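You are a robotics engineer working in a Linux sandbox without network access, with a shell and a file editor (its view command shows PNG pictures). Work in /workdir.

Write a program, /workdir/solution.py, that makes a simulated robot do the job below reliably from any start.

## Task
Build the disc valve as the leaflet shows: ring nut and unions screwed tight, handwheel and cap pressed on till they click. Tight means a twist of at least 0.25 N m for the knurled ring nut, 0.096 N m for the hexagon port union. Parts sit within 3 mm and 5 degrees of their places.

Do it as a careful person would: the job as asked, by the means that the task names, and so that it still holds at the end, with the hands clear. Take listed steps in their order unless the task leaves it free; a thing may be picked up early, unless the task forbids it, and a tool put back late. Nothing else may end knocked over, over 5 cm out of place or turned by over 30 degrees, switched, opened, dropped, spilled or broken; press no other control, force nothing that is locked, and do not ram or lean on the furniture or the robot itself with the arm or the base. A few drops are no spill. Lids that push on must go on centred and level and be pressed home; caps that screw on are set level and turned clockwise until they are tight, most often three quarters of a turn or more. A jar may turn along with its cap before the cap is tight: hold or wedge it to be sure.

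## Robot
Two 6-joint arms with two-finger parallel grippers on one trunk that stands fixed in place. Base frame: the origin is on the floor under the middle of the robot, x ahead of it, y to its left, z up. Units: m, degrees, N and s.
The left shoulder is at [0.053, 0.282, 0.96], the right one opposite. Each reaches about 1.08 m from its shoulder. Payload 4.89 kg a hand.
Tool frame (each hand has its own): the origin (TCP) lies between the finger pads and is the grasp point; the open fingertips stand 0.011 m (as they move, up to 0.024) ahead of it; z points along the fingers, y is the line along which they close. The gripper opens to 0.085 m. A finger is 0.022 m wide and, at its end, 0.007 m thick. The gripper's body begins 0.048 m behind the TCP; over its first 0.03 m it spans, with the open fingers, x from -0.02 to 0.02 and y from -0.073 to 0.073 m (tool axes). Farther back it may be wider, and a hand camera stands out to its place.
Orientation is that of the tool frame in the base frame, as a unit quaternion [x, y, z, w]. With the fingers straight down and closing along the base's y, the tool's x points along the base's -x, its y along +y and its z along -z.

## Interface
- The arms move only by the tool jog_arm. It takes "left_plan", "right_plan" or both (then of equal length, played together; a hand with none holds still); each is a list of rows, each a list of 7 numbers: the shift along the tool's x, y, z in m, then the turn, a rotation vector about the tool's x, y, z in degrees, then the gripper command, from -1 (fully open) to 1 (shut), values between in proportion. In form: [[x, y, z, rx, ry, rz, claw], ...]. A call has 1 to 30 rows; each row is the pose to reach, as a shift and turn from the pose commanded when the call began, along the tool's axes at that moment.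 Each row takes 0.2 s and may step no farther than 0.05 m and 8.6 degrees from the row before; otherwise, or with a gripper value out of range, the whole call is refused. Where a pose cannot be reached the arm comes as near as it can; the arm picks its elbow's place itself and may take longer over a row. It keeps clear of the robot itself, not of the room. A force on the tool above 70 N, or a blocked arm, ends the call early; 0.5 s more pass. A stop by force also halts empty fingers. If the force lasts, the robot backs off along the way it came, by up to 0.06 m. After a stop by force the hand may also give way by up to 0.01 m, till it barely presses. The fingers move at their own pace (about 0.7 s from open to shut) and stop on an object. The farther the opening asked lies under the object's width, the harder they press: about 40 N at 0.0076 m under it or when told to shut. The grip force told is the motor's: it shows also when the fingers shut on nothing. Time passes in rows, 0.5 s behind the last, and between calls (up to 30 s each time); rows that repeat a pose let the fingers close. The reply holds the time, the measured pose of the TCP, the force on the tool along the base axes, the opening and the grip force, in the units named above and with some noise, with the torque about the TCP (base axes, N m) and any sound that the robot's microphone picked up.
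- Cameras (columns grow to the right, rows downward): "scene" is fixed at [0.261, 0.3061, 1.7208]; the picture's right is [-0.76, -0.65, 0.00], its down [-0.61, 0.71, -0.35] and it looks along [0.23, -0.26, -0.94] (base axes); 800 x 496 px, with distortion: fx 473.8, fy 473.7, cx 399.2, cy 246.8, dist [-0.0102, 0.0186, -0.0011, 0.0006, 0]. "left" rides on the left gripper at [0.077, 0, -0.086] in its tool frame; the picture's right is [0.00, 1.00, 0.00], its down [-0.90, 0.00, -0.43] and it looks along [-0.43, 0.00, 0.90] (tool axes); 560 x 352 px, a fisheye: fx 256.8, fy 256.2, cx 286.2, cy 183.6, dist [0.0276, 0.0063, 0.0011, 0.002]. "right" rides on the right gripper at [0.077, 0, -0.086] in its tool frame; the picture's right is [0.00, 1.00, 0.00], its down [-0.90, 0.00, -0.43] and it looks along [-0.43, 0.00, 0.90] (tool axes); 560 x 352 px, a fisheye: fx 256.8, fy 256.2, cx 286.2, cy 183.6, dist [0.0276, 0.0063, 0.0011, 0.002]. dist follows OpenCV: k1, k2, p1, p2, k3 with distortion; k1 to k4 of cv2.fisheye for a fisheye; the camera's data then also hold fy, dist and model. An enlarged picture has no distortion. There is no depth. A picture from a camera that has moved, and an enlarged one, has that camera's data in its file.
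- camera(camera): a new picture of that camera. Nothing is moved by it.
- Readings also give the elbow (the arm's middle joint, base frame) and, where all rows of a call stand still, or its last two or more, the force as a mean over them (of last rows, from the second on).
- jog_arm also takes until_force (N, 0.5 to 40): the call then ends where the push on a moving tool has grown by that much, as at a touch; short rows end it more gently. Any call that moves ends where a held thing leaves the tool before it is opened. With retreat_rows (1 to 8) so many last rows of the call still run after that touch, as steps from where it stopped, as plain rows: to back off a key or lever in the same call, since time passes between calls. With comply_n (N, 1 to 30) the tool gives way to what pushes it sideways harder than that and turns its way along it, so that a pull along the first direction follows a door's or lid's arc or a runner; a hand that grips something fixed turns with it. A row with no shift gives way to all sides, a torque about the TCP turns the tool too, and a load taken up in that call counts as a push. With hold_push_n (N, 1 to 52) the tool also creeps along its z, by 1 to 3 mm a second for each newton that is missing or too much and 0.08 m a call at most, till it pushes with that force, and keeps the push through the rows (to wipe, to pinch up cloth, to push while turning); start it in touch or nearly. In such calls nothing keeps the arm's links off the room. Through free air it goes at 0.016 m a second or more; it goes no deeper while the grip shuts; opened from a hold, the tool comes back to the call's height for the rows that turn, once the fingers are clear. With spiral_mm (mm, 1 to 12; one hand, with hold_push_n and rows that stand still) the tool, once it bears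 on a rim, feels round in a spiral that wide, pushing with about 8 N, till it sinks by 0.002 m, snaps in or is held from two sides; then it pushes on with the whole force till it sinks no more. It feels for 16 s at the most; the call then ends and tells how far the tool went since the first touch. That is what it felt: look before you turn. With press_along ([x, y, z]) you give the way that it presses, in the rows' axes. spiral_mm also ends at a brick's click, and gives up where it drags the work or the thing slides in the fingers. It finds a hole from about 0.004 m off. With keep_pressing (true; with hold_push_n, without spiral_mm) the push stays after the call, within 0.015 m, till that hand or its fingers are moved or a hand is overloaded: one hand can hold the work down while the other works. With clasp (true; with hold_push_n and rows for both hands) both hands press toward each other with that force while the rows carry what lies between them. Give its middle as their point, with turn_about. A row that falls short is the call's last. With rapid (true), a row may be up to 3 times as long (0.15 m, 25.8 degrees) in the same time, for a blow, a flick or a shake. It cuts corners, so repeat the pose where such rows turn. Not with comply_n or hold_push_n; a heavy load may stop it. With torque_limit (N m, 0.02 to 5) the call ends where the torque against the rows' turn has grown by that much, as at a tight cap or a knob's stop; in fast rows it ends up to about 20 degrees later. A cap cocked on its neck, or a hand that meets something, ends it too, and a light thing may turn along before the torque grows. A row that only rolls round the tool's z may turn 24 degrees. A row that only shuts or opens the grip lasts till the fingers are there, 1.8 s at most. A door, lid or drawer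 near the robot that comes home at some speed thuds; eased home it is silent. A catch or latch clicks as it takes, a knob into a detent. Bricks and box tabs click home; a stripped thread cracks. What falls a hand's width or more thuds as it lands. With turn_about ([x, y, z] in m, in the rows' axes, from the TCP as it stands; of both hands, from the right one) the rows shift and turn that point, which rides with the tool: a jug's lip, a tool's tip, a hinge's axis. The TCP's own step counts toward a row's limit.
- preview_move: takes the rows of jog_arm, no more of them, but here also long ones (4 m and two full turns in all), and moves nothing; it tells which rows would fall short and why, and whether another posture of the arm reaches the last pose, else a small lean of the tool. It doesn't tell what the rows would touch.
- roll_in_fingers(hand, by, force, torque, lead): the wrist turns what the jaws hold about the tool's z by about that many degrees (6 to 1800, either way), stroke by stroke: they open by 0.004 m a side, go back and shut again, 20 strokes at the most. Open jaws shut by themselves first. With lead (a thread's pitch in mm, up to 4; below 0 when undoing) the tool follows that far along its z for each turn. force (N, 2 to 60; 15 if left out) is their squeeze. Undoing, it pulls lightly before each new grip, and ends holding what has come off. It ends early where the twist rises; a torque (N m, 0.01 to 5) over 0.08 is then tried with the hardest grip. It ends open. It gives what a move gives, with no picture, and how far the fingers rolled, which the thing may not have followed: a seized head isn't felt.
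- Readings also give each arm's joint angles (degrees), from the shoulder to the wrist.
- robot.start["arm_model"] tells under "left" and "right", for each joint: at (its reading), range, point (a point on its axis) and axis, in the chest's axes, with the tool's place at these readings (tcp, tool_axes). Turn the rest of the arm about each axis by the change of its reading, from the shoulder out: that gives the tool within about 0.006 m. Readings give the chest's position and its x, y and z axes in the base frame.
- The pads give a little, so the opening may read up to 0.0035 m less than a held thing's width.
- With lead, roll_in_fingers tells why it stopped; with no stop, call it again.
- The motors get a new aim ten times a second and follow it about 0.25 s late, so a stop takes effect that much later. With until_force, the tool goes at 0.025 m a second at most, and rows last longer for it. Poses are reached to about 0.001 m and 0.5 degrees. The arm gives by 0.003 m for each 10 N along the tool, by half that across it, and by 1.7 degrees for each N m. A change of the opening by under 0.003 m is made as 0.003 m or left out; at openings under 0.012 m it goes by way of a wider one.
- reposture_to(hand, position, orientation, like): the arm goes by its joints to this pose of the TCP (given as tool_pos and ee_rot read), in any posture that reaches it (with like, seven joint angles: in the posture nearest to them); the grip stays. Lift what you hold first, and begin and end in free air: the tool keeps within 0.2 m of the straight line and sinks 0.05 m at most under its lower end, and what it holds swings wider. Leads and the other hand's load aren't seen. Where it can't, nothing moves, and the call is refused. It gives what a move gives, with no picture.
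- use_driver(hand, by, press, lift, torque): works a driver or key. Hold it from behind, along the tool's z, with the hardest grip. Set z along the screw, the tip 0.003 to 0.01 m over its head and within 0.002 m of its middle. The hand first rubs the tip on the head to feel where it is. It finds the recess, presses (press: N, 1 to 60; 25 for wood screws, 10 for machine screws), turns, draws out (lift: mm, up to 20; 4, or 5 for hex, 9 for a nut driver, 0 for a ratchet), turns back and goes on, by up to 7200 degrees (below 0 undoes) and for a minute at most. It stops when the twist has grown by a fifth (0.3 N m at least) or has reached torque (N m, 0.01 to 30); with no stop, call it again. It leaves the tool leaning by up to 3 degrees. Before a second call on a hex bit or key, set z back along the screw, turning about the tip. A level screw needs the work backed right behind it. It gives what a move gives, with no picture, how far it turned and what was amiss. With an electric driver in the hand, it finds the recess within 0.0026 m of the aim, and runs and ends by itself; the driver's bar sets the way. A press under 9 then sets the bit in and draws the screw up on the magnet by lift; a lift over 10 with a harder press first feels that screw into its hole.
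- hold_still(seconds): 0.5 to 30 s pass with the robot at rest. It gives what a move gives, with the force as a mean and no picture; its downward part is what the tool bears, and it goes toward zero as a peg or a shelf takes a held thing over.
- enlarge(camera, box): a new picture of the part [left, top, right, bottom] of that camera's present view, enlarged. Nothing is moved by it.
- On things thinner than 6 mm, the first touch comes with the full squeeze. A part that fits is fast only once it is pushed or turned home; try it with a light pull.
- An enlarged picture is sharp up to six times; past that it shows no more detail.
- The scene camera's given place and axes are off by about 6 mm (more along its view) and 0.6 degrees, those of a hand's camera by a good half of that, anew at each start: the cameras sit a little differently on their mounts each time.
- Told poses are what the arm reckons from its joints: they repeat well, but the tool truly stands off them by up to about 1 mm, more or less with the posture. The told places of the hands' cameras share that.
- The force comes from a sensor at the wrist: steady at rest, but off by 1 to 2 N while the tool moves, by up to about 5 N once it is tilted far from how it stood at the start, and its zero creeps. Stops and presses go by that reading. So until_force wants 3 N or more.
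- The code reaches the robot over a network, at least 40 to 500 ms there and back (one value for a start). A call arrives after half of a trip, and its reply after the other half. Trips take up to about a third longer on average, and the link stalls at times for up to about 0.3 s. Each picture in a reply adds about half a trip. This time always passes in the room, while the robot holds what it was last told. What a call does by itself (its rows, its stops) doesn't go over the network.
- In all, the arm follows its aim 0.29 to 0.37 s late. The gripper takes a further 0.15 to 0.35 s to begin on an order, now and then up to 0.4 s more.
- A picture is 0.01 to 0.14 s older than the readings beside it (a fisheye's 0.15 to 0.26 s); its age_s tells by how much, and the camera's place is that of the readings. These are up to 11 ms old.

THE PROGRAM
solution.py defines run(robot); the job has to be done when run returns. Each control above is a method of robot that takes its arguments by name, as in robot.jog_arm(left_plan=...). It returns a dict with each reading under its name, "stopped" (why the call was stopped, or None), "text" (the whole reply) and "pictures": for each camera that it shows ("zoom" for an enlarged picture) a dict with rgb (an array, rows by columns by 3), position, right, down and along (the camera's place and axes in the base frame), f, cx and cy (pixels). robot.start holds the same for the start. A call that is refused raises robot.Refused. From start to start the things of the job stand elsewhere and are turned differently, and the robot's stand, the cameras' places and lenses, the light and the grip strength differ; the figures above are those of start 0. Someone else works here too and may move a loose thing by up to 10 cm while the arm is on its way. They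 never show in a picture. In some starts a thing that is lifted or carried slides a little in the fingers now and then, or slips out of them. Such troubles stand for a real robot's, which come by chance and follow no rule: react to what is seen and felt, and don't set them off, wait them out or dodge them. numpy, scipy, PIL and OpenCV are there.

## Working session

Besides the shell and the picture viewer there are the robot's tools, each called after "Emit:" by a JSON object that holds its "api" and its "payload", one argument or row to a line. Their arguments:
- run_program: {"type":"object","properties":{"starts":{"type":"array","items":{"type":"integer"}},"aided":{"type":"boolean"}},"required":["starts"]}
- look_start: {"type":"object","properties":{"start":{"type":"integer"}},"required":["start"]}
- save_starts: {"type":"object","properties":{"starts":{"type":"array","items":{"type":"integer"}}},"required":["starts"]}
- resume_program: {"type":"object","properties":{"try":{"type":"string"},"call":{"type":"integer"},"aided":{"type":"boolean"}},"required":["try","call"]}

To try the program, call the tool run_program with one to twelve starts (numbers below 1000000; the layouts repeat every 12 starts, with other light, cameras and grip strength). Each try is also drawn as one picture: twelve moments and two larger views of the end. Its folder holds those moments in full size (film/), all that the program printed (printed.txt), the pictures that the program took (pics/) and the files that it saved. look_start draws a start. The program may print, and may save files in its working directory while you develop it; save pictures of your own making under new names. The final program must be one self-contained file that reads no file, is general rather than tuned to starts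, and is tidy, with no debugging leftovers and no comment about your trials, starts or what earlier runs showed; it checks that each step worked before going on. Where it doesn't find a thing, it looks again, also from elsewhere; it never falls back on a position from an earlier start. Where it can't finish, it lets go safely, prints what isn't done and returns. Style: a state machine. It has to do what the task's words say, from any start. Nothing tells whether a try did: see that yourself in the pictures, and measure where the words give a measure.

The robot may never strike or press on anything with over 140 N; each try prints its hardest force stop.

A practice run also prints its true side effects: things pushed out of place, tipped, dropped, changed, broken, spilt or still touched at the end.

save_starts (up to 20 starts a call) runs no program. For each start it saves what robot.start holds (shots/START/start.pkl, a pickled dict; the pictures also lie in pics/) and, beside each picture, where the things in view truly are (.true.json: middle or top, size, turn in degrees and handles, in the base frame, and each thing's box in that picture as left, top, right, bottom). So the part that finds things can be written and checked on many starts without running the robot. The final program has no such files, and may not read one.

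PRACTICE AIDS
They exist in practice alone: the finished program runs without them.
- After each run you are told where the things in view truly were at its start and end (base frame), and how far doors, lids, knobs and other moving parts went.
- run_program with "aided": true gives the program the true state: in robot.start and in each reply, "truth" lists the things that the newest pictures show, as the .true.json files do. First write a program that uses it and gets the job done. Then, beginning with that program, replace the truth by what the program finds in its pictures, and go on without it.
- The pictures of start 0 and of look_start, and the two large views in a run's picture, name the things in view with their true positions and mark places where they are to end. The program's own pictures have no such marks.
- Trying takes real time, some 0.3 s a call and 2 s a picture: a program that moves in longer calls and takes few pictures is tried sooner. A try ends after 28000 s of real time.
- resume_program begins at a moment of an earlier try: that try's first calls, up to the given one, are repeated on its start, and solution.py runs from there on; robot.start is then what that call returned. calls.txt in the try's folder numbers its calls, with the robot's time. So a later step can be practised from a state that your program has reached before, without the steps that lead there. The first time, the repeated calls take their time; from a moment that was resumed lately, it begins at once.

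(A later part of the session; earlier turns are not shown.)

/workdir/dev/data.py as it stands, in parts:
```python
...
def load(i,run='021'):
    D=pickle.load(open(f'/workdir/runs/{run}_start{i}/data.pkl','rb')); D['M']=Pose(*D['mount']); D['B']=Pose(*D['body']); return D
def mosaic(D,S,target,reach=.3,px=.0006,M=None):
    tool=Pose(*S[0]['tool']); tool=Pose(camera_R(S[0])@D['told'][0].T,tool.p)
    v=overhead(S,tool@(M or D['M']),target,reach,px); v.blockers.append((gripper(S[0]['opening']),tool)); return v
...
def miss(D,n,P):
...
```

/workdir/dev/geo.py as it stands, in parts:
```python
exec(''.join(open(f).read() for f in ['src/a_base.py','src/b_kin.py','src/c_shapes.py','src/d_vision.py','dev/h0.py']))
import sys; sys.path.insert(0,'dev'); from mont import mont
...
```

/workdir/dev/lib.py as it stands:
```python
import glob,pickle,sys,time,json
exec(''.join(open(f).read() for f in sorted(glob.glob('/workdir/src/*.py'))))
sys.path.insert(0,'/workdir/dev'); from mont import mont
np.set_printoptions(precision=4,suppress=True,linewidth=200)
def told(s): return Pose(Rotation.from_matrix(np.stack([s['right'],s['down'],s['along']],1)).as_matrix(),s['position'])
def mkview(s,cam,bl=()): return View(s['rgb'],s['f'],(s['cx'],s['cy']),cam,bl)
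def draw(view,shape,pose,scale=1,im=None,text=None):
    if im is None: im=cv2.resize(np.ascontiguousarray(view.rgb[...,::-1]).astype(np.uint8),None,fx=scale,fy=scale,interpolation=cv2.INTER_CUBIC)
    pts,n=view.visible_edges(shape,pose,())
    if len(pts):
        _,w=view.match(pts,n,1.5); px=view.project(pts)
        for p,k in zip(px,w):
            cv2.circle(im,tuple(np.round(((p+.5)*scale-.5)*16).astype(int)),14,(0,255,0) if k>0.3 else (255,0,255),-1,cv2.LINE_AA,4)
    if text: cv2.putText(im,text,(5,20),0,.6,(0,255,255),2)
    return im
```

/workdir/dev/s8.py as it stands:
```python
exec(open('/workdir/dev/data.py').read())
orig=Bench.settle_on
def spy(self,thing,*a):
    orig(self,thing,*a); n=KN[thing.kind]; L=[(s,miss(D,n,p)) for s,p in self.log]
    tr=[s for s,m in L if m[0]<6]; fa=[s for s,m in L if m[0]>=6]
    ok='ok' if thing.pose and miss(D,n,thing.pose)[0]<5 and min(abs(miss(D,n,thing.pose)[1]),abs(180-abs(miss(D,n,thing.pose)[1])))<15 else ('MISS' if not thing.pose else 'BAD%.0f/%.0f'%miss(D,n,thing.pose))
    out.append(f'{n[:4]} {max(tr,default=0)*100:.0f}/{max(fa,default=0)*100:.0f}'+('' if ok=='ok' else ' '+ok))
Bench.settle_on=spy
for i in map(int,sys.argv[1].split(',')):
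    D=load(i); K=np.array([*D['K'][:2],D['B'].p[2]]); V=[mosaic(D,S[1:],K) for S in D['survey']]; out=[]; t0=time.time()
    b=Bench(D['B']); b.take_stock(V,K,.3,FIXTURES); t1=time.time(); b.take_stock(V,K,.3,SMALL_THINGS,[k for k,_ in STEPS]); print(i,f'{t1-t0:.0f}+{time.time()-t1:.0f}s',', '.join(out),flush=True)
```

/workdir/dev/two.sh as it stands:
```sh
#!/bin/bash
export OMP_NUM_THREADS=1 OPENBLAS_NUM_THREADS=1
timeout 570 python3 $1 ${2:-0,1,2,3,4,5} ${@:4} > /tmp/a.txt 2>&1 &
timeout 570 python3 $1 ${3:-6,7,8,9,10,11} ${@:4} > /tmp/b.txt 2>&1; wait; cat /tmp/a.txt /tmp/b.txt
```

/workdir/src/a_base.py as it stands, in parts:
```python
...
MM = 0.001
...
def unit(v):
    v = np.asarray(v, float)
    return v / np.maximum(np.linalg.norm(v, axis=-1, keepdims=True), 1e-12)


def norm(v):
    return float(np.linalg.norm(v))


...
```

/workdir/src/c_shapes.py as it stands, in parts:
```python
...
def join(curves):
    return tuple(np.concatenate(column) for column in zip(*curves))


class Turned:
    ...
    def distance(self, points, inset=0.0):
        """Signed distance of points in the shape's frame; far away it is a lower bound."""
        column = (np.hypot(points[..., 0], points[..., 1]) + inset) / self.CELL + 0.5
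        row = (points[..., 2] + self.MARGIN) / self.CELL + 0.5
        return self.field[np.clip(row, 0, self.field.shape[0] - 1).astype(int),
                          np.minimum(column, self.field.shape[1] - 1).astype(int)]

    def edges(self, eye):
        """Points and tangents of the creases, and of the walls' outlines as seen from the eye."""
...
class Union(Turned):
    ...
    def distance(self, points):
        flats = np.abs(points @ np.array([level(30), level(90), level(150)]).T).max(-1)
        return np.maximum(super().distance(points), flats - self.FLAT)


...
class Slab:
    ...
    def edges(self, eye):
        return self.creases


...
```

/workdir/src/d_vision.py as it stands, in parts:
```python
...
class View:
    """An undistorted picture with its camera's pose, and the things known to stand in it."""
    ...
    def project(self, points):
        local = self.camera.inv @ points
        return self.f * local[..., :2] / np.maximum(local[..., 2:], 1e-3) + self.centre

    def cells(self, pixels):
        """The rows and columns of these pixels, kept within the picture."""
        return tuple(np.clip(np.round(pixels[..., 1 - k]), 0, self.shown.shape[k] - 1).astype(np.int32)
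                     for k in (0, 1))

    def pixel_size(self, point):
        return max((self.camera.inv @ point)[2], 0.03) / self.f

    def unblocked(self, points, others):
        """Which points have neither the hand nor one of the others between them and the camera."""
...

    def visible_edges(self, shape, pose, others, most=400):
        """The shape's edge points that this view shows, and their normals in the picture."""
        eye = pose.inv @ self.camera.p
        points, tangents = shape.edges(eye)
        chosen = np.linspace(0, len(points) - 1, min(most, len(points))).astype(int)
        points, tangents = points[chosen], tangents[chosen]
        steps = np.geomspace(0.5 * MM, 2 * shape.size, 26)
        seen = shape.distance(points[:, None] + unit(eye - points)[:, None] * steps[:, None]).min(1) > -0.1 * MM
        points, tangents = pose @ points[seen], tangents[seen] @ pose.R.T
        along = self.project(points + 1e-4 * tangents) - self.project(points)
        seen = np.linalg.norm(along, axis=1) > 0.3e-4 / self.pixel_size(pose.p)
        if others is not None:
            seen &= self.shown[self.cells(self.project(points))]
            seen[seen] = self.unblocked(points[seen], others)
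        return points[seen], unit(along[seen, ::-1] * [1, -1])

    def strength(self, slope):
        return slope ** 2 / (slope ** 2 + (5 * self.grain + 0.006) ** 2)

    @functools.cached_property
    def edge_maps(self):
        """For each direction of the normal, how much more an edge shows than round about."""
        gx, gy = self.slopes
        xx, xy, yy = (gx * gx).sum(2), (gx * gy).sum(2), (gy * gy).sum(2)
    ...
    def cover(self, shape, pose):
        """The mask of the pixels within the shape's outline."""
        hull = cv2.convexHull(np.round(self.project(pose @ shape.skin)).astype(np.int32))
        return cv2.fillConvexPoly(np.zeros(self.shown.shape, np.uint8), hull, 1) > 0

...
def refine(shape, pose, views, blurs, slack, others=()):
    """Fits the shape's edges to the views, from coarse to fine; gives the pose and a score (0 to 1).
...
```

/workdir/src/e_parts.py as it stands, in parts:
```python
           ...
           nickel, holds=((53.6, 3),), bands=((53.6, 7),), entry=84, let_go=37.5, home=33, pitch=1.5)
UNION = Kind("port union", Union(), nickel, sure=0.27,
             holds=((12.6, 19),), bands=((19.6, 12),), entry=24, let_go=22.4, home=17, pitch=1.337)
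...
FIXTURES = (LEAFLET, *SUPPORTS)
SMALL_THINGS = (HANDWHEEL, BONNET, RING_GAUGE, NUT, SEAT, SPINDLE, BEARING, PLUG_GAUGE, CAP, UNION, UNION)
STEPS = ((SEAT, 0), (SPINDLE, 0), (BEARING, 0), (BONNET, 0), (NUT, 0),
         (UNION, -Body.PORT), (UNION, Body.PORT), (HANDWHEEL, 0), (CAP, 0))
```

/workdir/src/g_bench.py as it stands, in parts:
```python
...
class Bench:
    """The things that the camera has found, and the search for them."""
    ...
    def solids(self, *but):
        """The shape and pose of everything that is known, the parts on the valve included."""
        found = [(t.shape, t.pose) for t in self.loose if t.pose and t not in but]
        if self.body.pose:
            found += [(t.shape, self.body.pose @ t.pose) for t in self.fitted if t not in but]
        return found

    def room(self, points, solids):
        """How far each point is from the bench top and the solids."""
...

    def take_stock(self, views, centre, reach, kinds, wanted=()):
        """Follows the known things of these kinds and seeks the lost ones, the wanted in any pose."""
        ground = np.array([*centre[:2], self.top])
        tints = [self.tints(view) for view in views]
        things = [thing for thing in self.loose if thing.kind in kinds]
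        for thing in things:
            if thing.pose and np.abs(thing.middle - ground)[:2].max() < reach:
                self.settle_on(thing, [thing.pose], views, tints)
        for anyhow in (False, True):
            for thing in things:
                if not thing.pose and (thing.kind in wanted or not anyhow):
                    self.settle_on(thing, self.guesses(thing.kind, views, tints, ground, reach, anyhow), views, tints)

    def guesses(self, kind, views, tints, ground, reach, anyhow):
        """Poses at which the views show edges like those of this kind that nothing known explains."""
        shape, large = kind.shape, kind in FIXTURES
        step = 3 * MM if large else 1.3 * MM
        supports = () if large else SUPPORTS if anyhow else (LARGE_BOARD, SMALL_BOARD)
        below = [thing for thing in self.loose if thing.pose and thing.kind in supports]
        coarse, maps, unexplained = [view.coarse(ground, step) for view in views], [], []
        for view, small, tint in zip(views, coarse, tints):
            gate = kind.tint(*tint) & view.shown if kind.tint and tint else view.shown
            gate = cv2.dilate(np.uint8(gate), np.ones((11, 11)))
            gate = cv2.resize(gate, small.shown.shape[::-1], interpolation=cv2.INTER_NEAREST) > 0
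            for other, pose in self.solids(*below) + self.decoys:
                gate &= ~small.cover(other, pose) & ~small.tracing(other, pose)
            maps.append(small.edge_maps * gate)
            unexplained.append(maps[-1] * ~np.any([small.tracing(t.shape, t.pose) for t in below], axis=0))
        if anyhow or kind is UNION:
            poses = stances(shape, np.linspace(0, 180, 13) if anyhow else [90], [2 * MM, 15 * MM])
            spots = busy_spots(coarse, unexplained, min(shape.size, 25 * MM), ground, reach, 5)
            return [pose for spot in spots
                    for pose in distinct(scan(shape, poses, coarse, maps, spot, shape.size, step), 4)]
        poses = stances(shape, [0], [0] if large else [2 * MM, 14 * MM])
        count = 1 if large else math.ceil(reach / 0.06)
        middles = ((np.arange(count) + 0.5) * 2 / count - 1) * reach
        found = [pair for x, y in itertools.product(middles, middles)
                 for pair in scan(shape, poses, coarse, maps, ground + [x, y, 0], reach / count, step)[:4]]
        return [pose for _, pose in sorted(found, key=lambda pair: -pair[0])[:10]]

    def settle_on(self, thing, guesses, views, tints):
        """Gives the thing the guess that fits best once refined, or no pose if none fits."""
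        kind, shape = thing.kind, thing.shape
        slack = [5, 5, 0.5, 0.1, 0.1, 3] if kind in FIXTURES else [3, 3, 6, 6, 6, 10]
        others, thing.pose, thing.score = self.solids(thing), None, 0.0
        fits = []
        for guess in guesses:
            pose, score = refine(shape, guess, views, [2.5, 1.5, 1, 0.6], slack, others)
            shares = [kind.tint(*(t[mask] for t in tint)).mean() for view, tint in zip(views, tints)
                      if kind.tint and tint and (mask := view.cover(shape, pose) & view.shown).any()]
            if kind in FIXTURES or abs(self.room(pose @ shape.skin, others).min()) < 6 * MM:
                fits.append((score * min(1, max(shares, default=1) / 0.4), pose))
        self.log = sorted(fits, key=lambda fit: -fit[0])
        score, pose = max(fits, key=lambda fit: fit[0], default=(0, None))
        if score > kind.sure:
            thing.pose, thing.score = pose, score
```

View /workdir/dev/a.png

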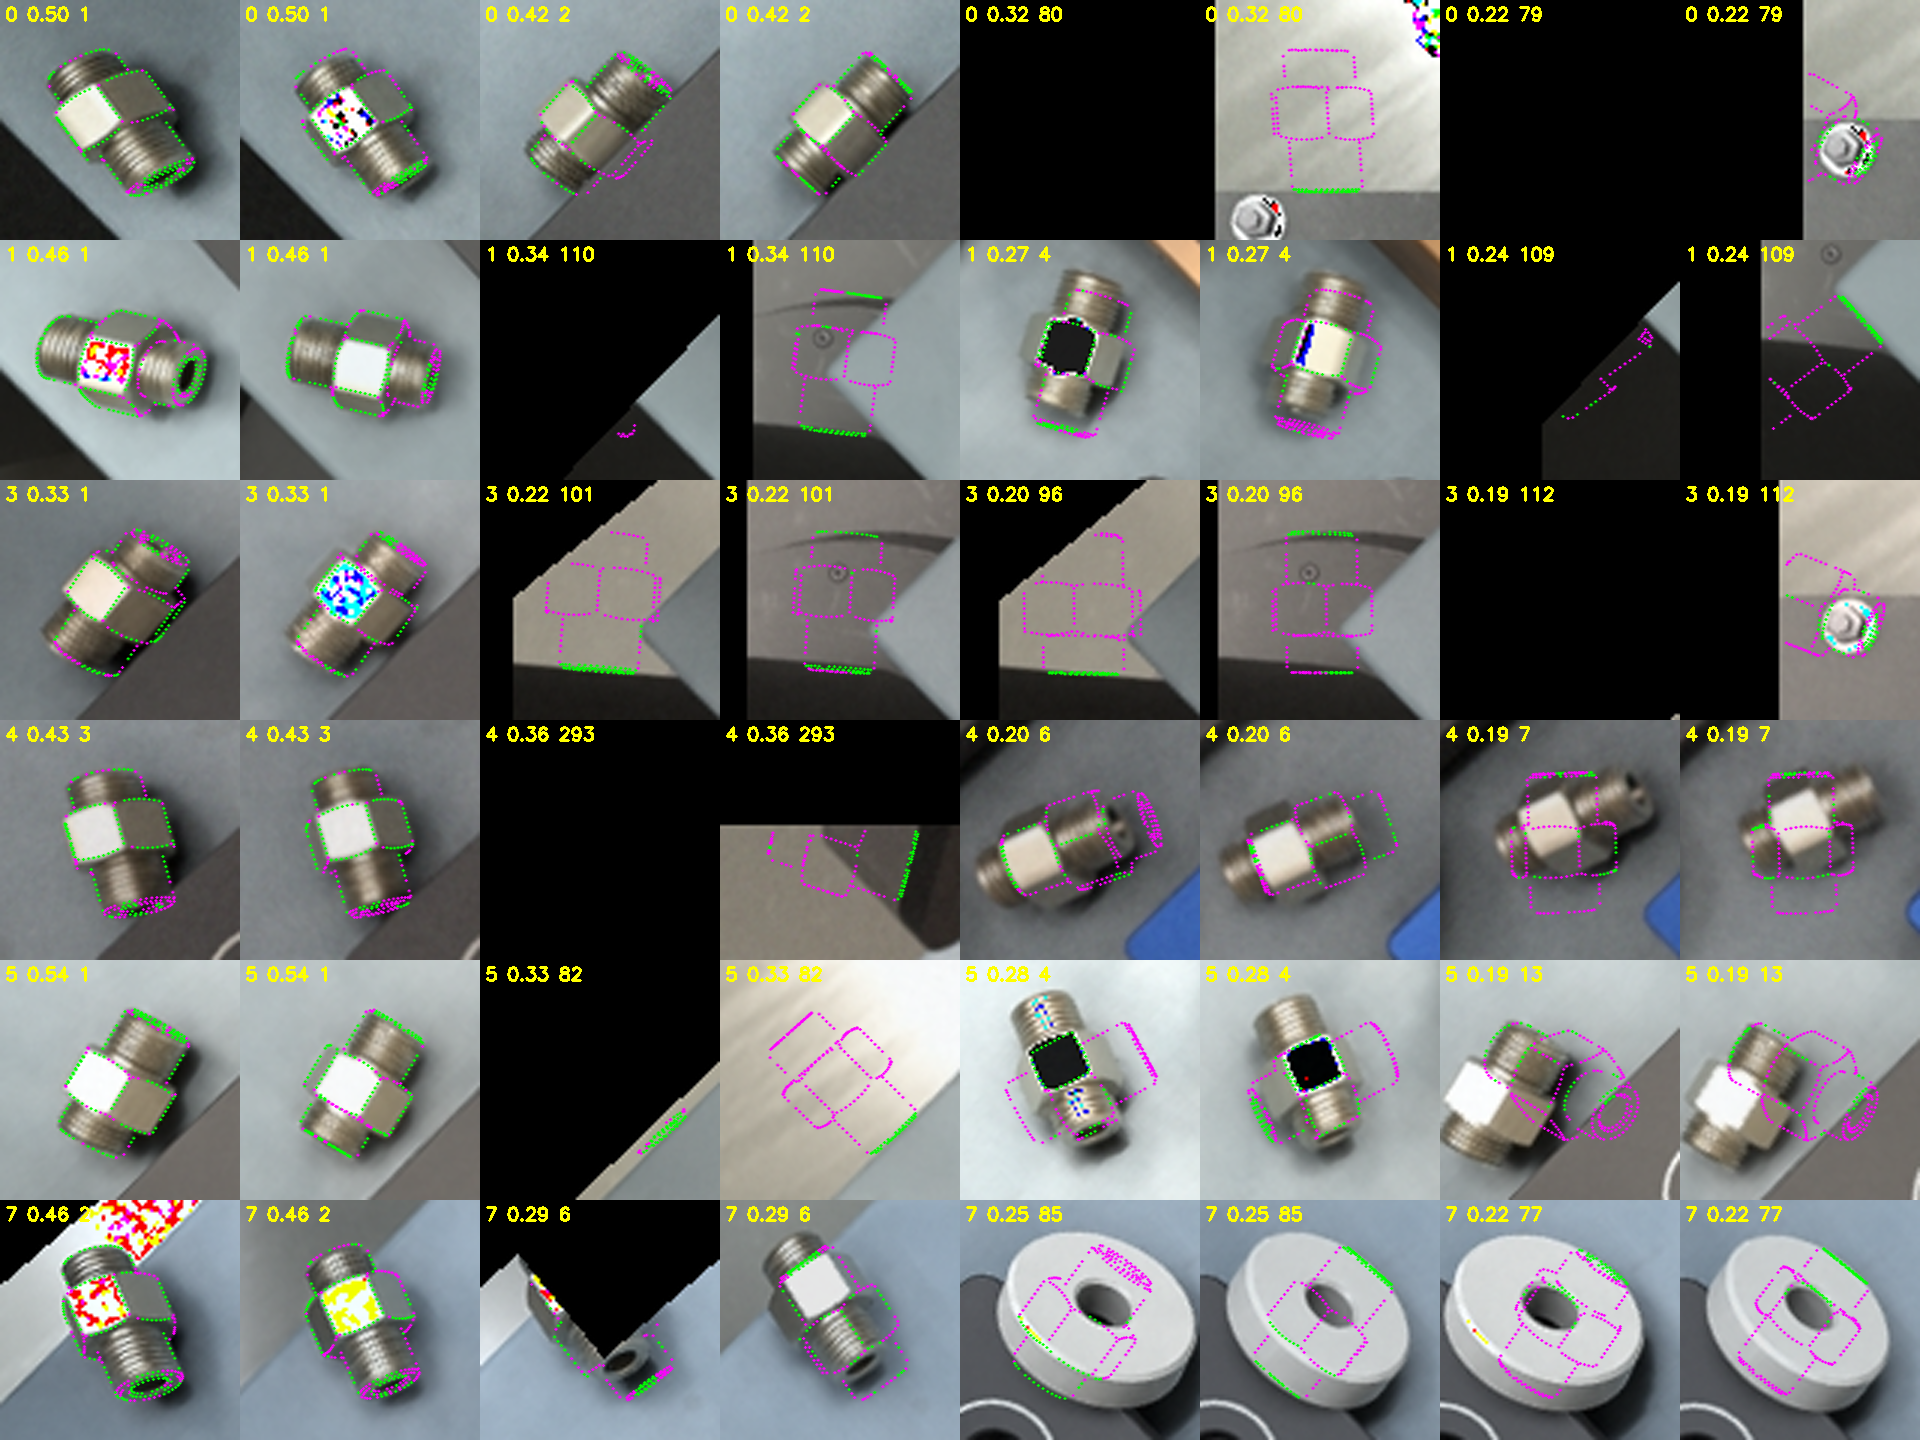

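```bash
cd /workdir; python3 - <<'E'
p='src/d_vision.py'; s=open(p).read()
a=s.index("    def visible_edges("); b=s.index("    def strength(")
s=s[:a]+'''    def visible_edges(self, shape, pose, others, most=400):
        """The shape's edge points that this view shows, and their normals in the picture.

        Of points that fall together in the picture, only the nearest counts.
        """
        eye, size = pose.inv @ self.camera.p, self.pixel_size(pose.p)
        local, tangents = shape.edges(eye)
        pixels = self.project(pose @ local)
        along = self.project(pose @ (local + 1e-4 * tangents)) - pixels
        order = np.argsort(np.linalg.norm(local - eye, axis=1))
        order = order[np.linalg.norm(along[order], axis=1) > 0.3e-4 / size]
        tiles = np.round(pixels[order] / max(1.5, 0.7 * MM / size)) @ [1, 1e4]
        kept = np.sort(order[np.unique(tiles, return_index=True)[1]])
        kept = kept[np.linspace(0, len(kept) - 1, min(most, len(kept))).astype(int)]
        steps = np.geomspace(0.5 * MM, 2 * shape.size, 26)
        sight = local[kept, None] + unit(eye - local[kept])[:, None] * steps[:, None]
        kept = kept[shape.distance(sight).min(1) > -0.1 * MM]
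        if others is not None:
            kept = kept[self.shown[self.cells(pixels[kept])]]
            kept = kept[self.unblocked(pose @ local[kept], others)]
        return pose @ local[kept], unit(along[kept, ::-1] * [1, -1])

'''+s[b:]
open(p,'w').write(s)
E
sed -i 's/np.ascontiguousarray(view.rgb\[...,::-1\]).astype/np.ascontiguousarray(view.rgb[...,::-1]).clip(0,255).astype/' dev/lib.py
dev/two.sh dev/s8.py
```

```text
0 11+10s body 68/0, leaf 58/0, case 72/60, big 66/0, smal 68/0, whee 64/15, bonn 59/3, ring 47/30, nut 72/0, seat 64/43, spin 51/23, bear 62/15, plug 48/33, cap 54/39, unio 52/26, unio 43/26
1 11+15s body 74/0, leaf 63/0, case 78/63, big 67/0, smal 73/0, whee 68/20, bonn 18/5 MISS, ring 54/27, nut 76/6, seat 43/46 BAD136/7, spin 0/45 BAD134/4, bear 65/9, plug 49/36, cap 64/24, unio 48/21, unio 35/21, bonn 51/21
2 11+10s body 71/0, leaf 62/0, case 81/66, big 63/0, smal 68/0, whee 67/5, bonn 60/2, ring 49/18, nut 82/19, seat 59/40, spin 52/17, bear 52/10, plug 47/37, cap 65/23, unio 44/31, unio 29/31 BAD6/4
3 11+17s body 75/0, leaf 65/0, case 79/61, big 70/0, smal 73/0, whee 70/6, bonn 63/4, ring 59/20, nut 78/21, seat 68/48, spin 54/11, bear 57/19, plug 48/36, cap 67/30, unio 47/20, unio 24/17 MISS, unio 22/27 MISS
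4 11+10s body 71/0, leaf 67/0, case 78/64, big 70/0, smal 64/0, whee 69/2, bonn 60/2, ring 52/14, nut 55/19, seat 62/41, spin 56/20, bear 50/17, plug 46/36, cap 62/4, unio 46/12, unio 44/12
5 12+10s body 75/0, leaf 60/0, case 80/64, big 69/0, smal 73/0, whee 69/4, bonn 64/6, ring 55/18, nut 81/24, seat 54/31, spin 57/16, bear 56/16, plug 49/36, cap 67/20, unio 55/26, unio 48/26
6 11+17s body 70/0, leaf 72/0, case 83/46, big 69/0, smal 67/0, whee 66/38, bonn 58/22, ring 57/24, nut 73/12, seat 51/23, spin 56/16, bear 43/17, plug 46/34, cap 61/18 BAD5/10, unio 36/17, unio 12/17 MISS, unio 30/36 BAD214/-81
7 11+20s body 74/0, leaf 63/0, case 80/65, big 74/0, smal 58/0, whee 70/14, bonn 66/6, ring 49/23, nut 81/23, seat 40/43 BAD302/-37, spin 0/28 MISS, bear 63/5, plug 46/37, cap 61/30, unio 49/23, unio 33/23 BAD6/-22, spin 0/32 MISS
8 11+10s body 74/0, leaf 65/0, case 88/66, big 71/0, smal 61/0, whee 69/4, bonn 67/2, ring 57/24, nut 80/26, seat 65/23, spin 57/16, bear 58/3, plug 53/27, cap 64/23, unio 47/18, unio 39/11
9 11+15s body 74/0, leaf 65/50, case 81/66, big 64/0, smal 64/0, whee 67/14, bonn 73/5, ring 51/21, nut 0/10 MISS, seat 62/10, spin 55/16, bear 61/15, plug 50/35, cap 65/20, unio 41/10, unio 37/11, nut 58/44
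10 11+10s body 75/0, leaf 70/0, case 78/64, big 67/0, smal 68/0, whee 70/7, bonn 62/1, ring 57/25, nut 80/37, seat 61/46, spin 58/17, bear 59/15, plug 51/39, cap 67/13, unio 41/20, unio 36/20
11 12+10s body 72/0, leaf 65/26, case 84/71, big 69/0, smal 66/0, whee 70/11, bonn 62/1, ring 51/14, nut 82/10, seat 64/23, spin 58/16, bear 61/17, plug 46/36, cap 65/17, unio 52/20, unio 50/17
```

```bash
cd /workdir; python3 - <<'E'
p='src/g_bench.py'; s=open(p).read()
a=s.index("    def take_stock("); b=s.index("    def guesses(")
s=s[:a]+'''    def take_stock(self, views, centre, reach, kinds, wanted=()):
        """Follows the known things of these kinds and seeks the lost ones, the wanted in any pose."""
        ground = np.array([*centre[:2], self.top])
        tints = [self.tints(view) for view in views]
        for thing in self.loose:
            if thing.kind in kinds and thing.pose and any(view.shows(thing.middle) for view in views):
                guess, thing.pose = thing.pose, None
                self.adopt([self.fit(thing.kind, guess, views, tints)])
        for sought, anyhow in ((kinds, False), (wanted, True)):
            lost = {thing.kind for thing in self.loose if thing.kind in sought and not thing.pose}
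            self.adopt([self.fit(kind, guess, views, tints) for kind in lost
                        for guess in self.guesses(kind, views, tints, ground, reach, anyhow)])

'''+s[b:]
a=s.index("    def settle_on(")
s=s[:a]+'''    def fit(self, kind, guess, views, tints):
        """The guess refined, and a score for how well edges and tint agree with the kind."""
        slack = [5, 5, 0.5, 0.1, 0.1, 3] if kind in FIXTURES else [3, 3, 6, 6, 6, 10]
        pose, score = refine(kind.shape, guess, views, [2.5, 1.5, 1, 0.6], slack, self.solids())
        shares = [kind.tint(*(t[mask] for t in tint)).mean() for view, tint in zip(views, tints)
                  if kind.tint and tint and (mask := view.cover(kind.shape, pose) & view.shown).any()]
        return score * min(1, max(shares, default=1) / 0.4), kind, pose

    def adopt(self, fits):
        """Gives lost things the fits that rest on something without sinking into it, the best first."""
        self.log = fits
        for score, kind, pose in sorted(fits, key=lambda fit: -fit[0]):
            thing = next((t for t in self.loose if t.kind is kind and not t.pose), None)
            if thing and score > kind.sure and (kind in FIXTURES or self.rests(kind.shape, pose)):
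                thing.pose, thing.score = pose, score

    def rests(self, shape, pose):
        middle = pose @ shape.middle
        crowded = any(norm(t.middle - middle) < 0.5 * (t.shape.size + shape.size)
                      for t in self.loose if t.pose and t.kind not in FIXTURES)
        return not crowded and abs(self.room(pose @ shape.skin, self.solids()).min()) < 6 * MM
'''
open(p,'w').write(s)
p='src/d_vision.py'; s=open(p).read()
s=s.replace('''    def pixel_size(self, point):''','''    def shows(self, point):
        return self.shown[self.cells(self.project(point))] and self.unblocked(point[None], ())[0]

    def pixel_size(self, point):''')
open(p,'w').write(s)
E
cat > dev/s8.py <<'E'
exec(open('/workdir/dev/data.py').read())
orig=Bench.adopt
def spy(self,fits):
    orig(self,fits)
    for s,k,p in fits:
        if k in FIXTURES or abs(self.room(p@k.shape.skin,[(t.shape,t.pose) for t in self.loose if t.pose and t.kind in FIXTURES]).min())<.006: log.setdefault(KN[k],[]).append((s,miss(D,KN[k],p)[0]))
Bench.adopt=spy
for i in map(int,sys.argv[1].split(',')):
    D=load(i); K=np.array([*D['K'][:2],D['B'].p[2]]); V=[mosaic(D,S[1:],K) for S in D['survey']]; out=[]; log={}; t0=time.time()
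    b=Bench(D['B']); b.take_stock(V,K,.3,FIXTURES); t1=time.time(); b.take_stock(V,K,.3,SMALL_THINGS,[k for k,_ in STEPS])
    for t in b.loose:
        n=KN[t.kind]; fa=max([s for s,m in log.get(n,[]) if m>7],default=0)
        ok='' if t.pose and miss(D,n,t.pose)[0]<5 and min(abs(miss(D,n,t.pose)[1]),abs(180-abs(miss(D,n,t.pose)[1])))<15 else (' MISS' if not t.pose else ' BAD%.0f/%.0f'%miss(D,n,t.pose))
        if t.kind not in FIXTURES or ok: out.append(f'{n[:4]} {t.score*100:.0f}/{fa*100:.0f}{ok}')
    print(i,f'{t1-t0:.0f}+{time.time()-t1:.0f}s',', '.join(out),flush=True)
E
sed -i 's/UNION = Kind("port union", Union(), nickel, sure=0.27/UNION = Kind("port union", Union(), nickel, sure=0.22/' src/e_parts.py; dev/two.sh dev/s8.py
```

```text
0 11+15s whee 64/15, bonn 59/3, ring 47/30, nut 72/30, seat 64/43, spin 51/52, bear 62/15, plug 48/35, cap 54/22, unio 52/33, unio 43/33
1 11+13s whee 68/20, bonn 51/10, ring 54/27, nut 76/6, seat 43/46, spin 58/45, bear 65/7, plug 49/36, cap 64/24, unio 48/30, unio 35/30
2 10+8s whee 67/5, bonn 60/2, ring 49/18, nut 82/19, seat 59/40, spin 52/46, bear 52/10, plug 47/37, cap 65/20, unio 44/24, unio 31/24 BAD6/4
3 11+8s whee 70/6, bonn 63/4, ring 59/20, nut 78/21, seat 68/48, spin 54/59, bear 57/18, plug 48/36, cap 67/9, unio 47/22, unio 24/22 BAD3/19
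4 12+7s whee 69/2, bonn 60/2, ring 52/14, nut 52/32, seat 62/41, spin 56/52, bear 50/14, plug 46/36, cap 62/21, unio 46/22, unio 44/22
5 11+7s whee 69/4, bonn 64/6, ring 55/18, nut 81/5, seat 54/31, spin 57/46, bear 56/16, plug 49/36, cap 67/23, unio 55/22, unio 48/22
6 11+15s whee 66/38, bonn 58/22, ring 57/24, nut 73/12, seat 51/23, spin 56/25, bear 43/17, plug 46/34, cap 61/4 BAD5/10, unio 36/36, unio 36/36 BAD214/-81
7 11+8s whee 70/14, bonn 66/6, ring 49/23, nut 81/23, seat 40/43 BAD3/-17, spin 58/28, bear 63/7, plug 46/26, cap 61/7, unio 49/20, unio 33/20 BAD6/-22
8 10+8s whee 69/4, bonn 67/2, ring 57/24, nut 80/24, seat 65/26, spin 57/51, bear 58/10, plug 53/27, cap 64/30, unio 47/22, unio 39/22
9 11+13s whee 67/14, bonn 73/5, ring 51/21, nut 58/44, seat 62/18, spin 55/52, bear 61/30, plug 50/27, cap 65/28, unio 41/18, unio 37/18
10 12+7s whee 70/7, bonn 62/1, ring 57/25, nut 80/24, seat 61/46, spin 58/56, bear 59/15, plug 51/39, cap 67/8, unio 41/23, unio 36/23
11 11+7s whee 70/11, bonn 62/1, ring 51/14, nut 82/30, seat 64/20, spin 58/49, bear 61/17, plug 46/25, cap 65/24, unio 52/22, unio 50/22
```

```bash
cd /workdir; cat > dev/s12.py <<'E'
exec(open('/workdir/dev/data.py').read())
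orig=Bench.adopt; ims=[]
def spy(self,fits):
    orig(self,fits); seen=[]
    U=sorted([(s,p) for s,k,p in fits if k is UNION],key=lambda a:-a[0])
    for s,p in U:
            c=p@UNION.shape.middle
            if all(norm(c-q)>.01 for q in seen) and len(seen)<4:
                seen.append(c)
                for v in V:
                    x,y=v.project(c).astype(int); w=View(np.pad(v.rgb,((50,50),(50,50),(0,0)))[y+10:y+90,x+10:x+90],v.f,v.centre-[x-40,y-40],v.camera)
                    ims.append(draw(w,UNION.shape,p,3,text=f'{i} {s:.2f} {miss(D,"union",p)[0]:.0f}'))
    while len(ims)%8: ims.append(ims[0]*0)
Bench.adopt=spy
for i in map(int,sys.argv[1].split(',')):
    D=load(i); K=np.array([*D['K'][:2],D['B'].p[2]]); V=[mosaic(D,S[1:],K) for S in D['survey']]; done=[]
    b=Bench(D['B']); b.take_stock(V,K,.3,FIXTURES); b.take_stock(V,K,.3,SMALL_THINGS,[UNION])
cv2.imwrite(f'/tmp/u{sys.argv[1][0]}.png',np.vstack([np.hstack(ims[k:k+8]) for k in range(0,len(ims),8)]))
E
dev/two.sh dev/s12.py 6 2,3; python3 -c "
import cv2,numpy as np
cv2.imwrite('/workdir/dev/a.png',np.vstack([cv2.imread('/tmp/u6.png'),cv2.imread('/tmp/u2.png')]))"
```

```text
(no output)
```

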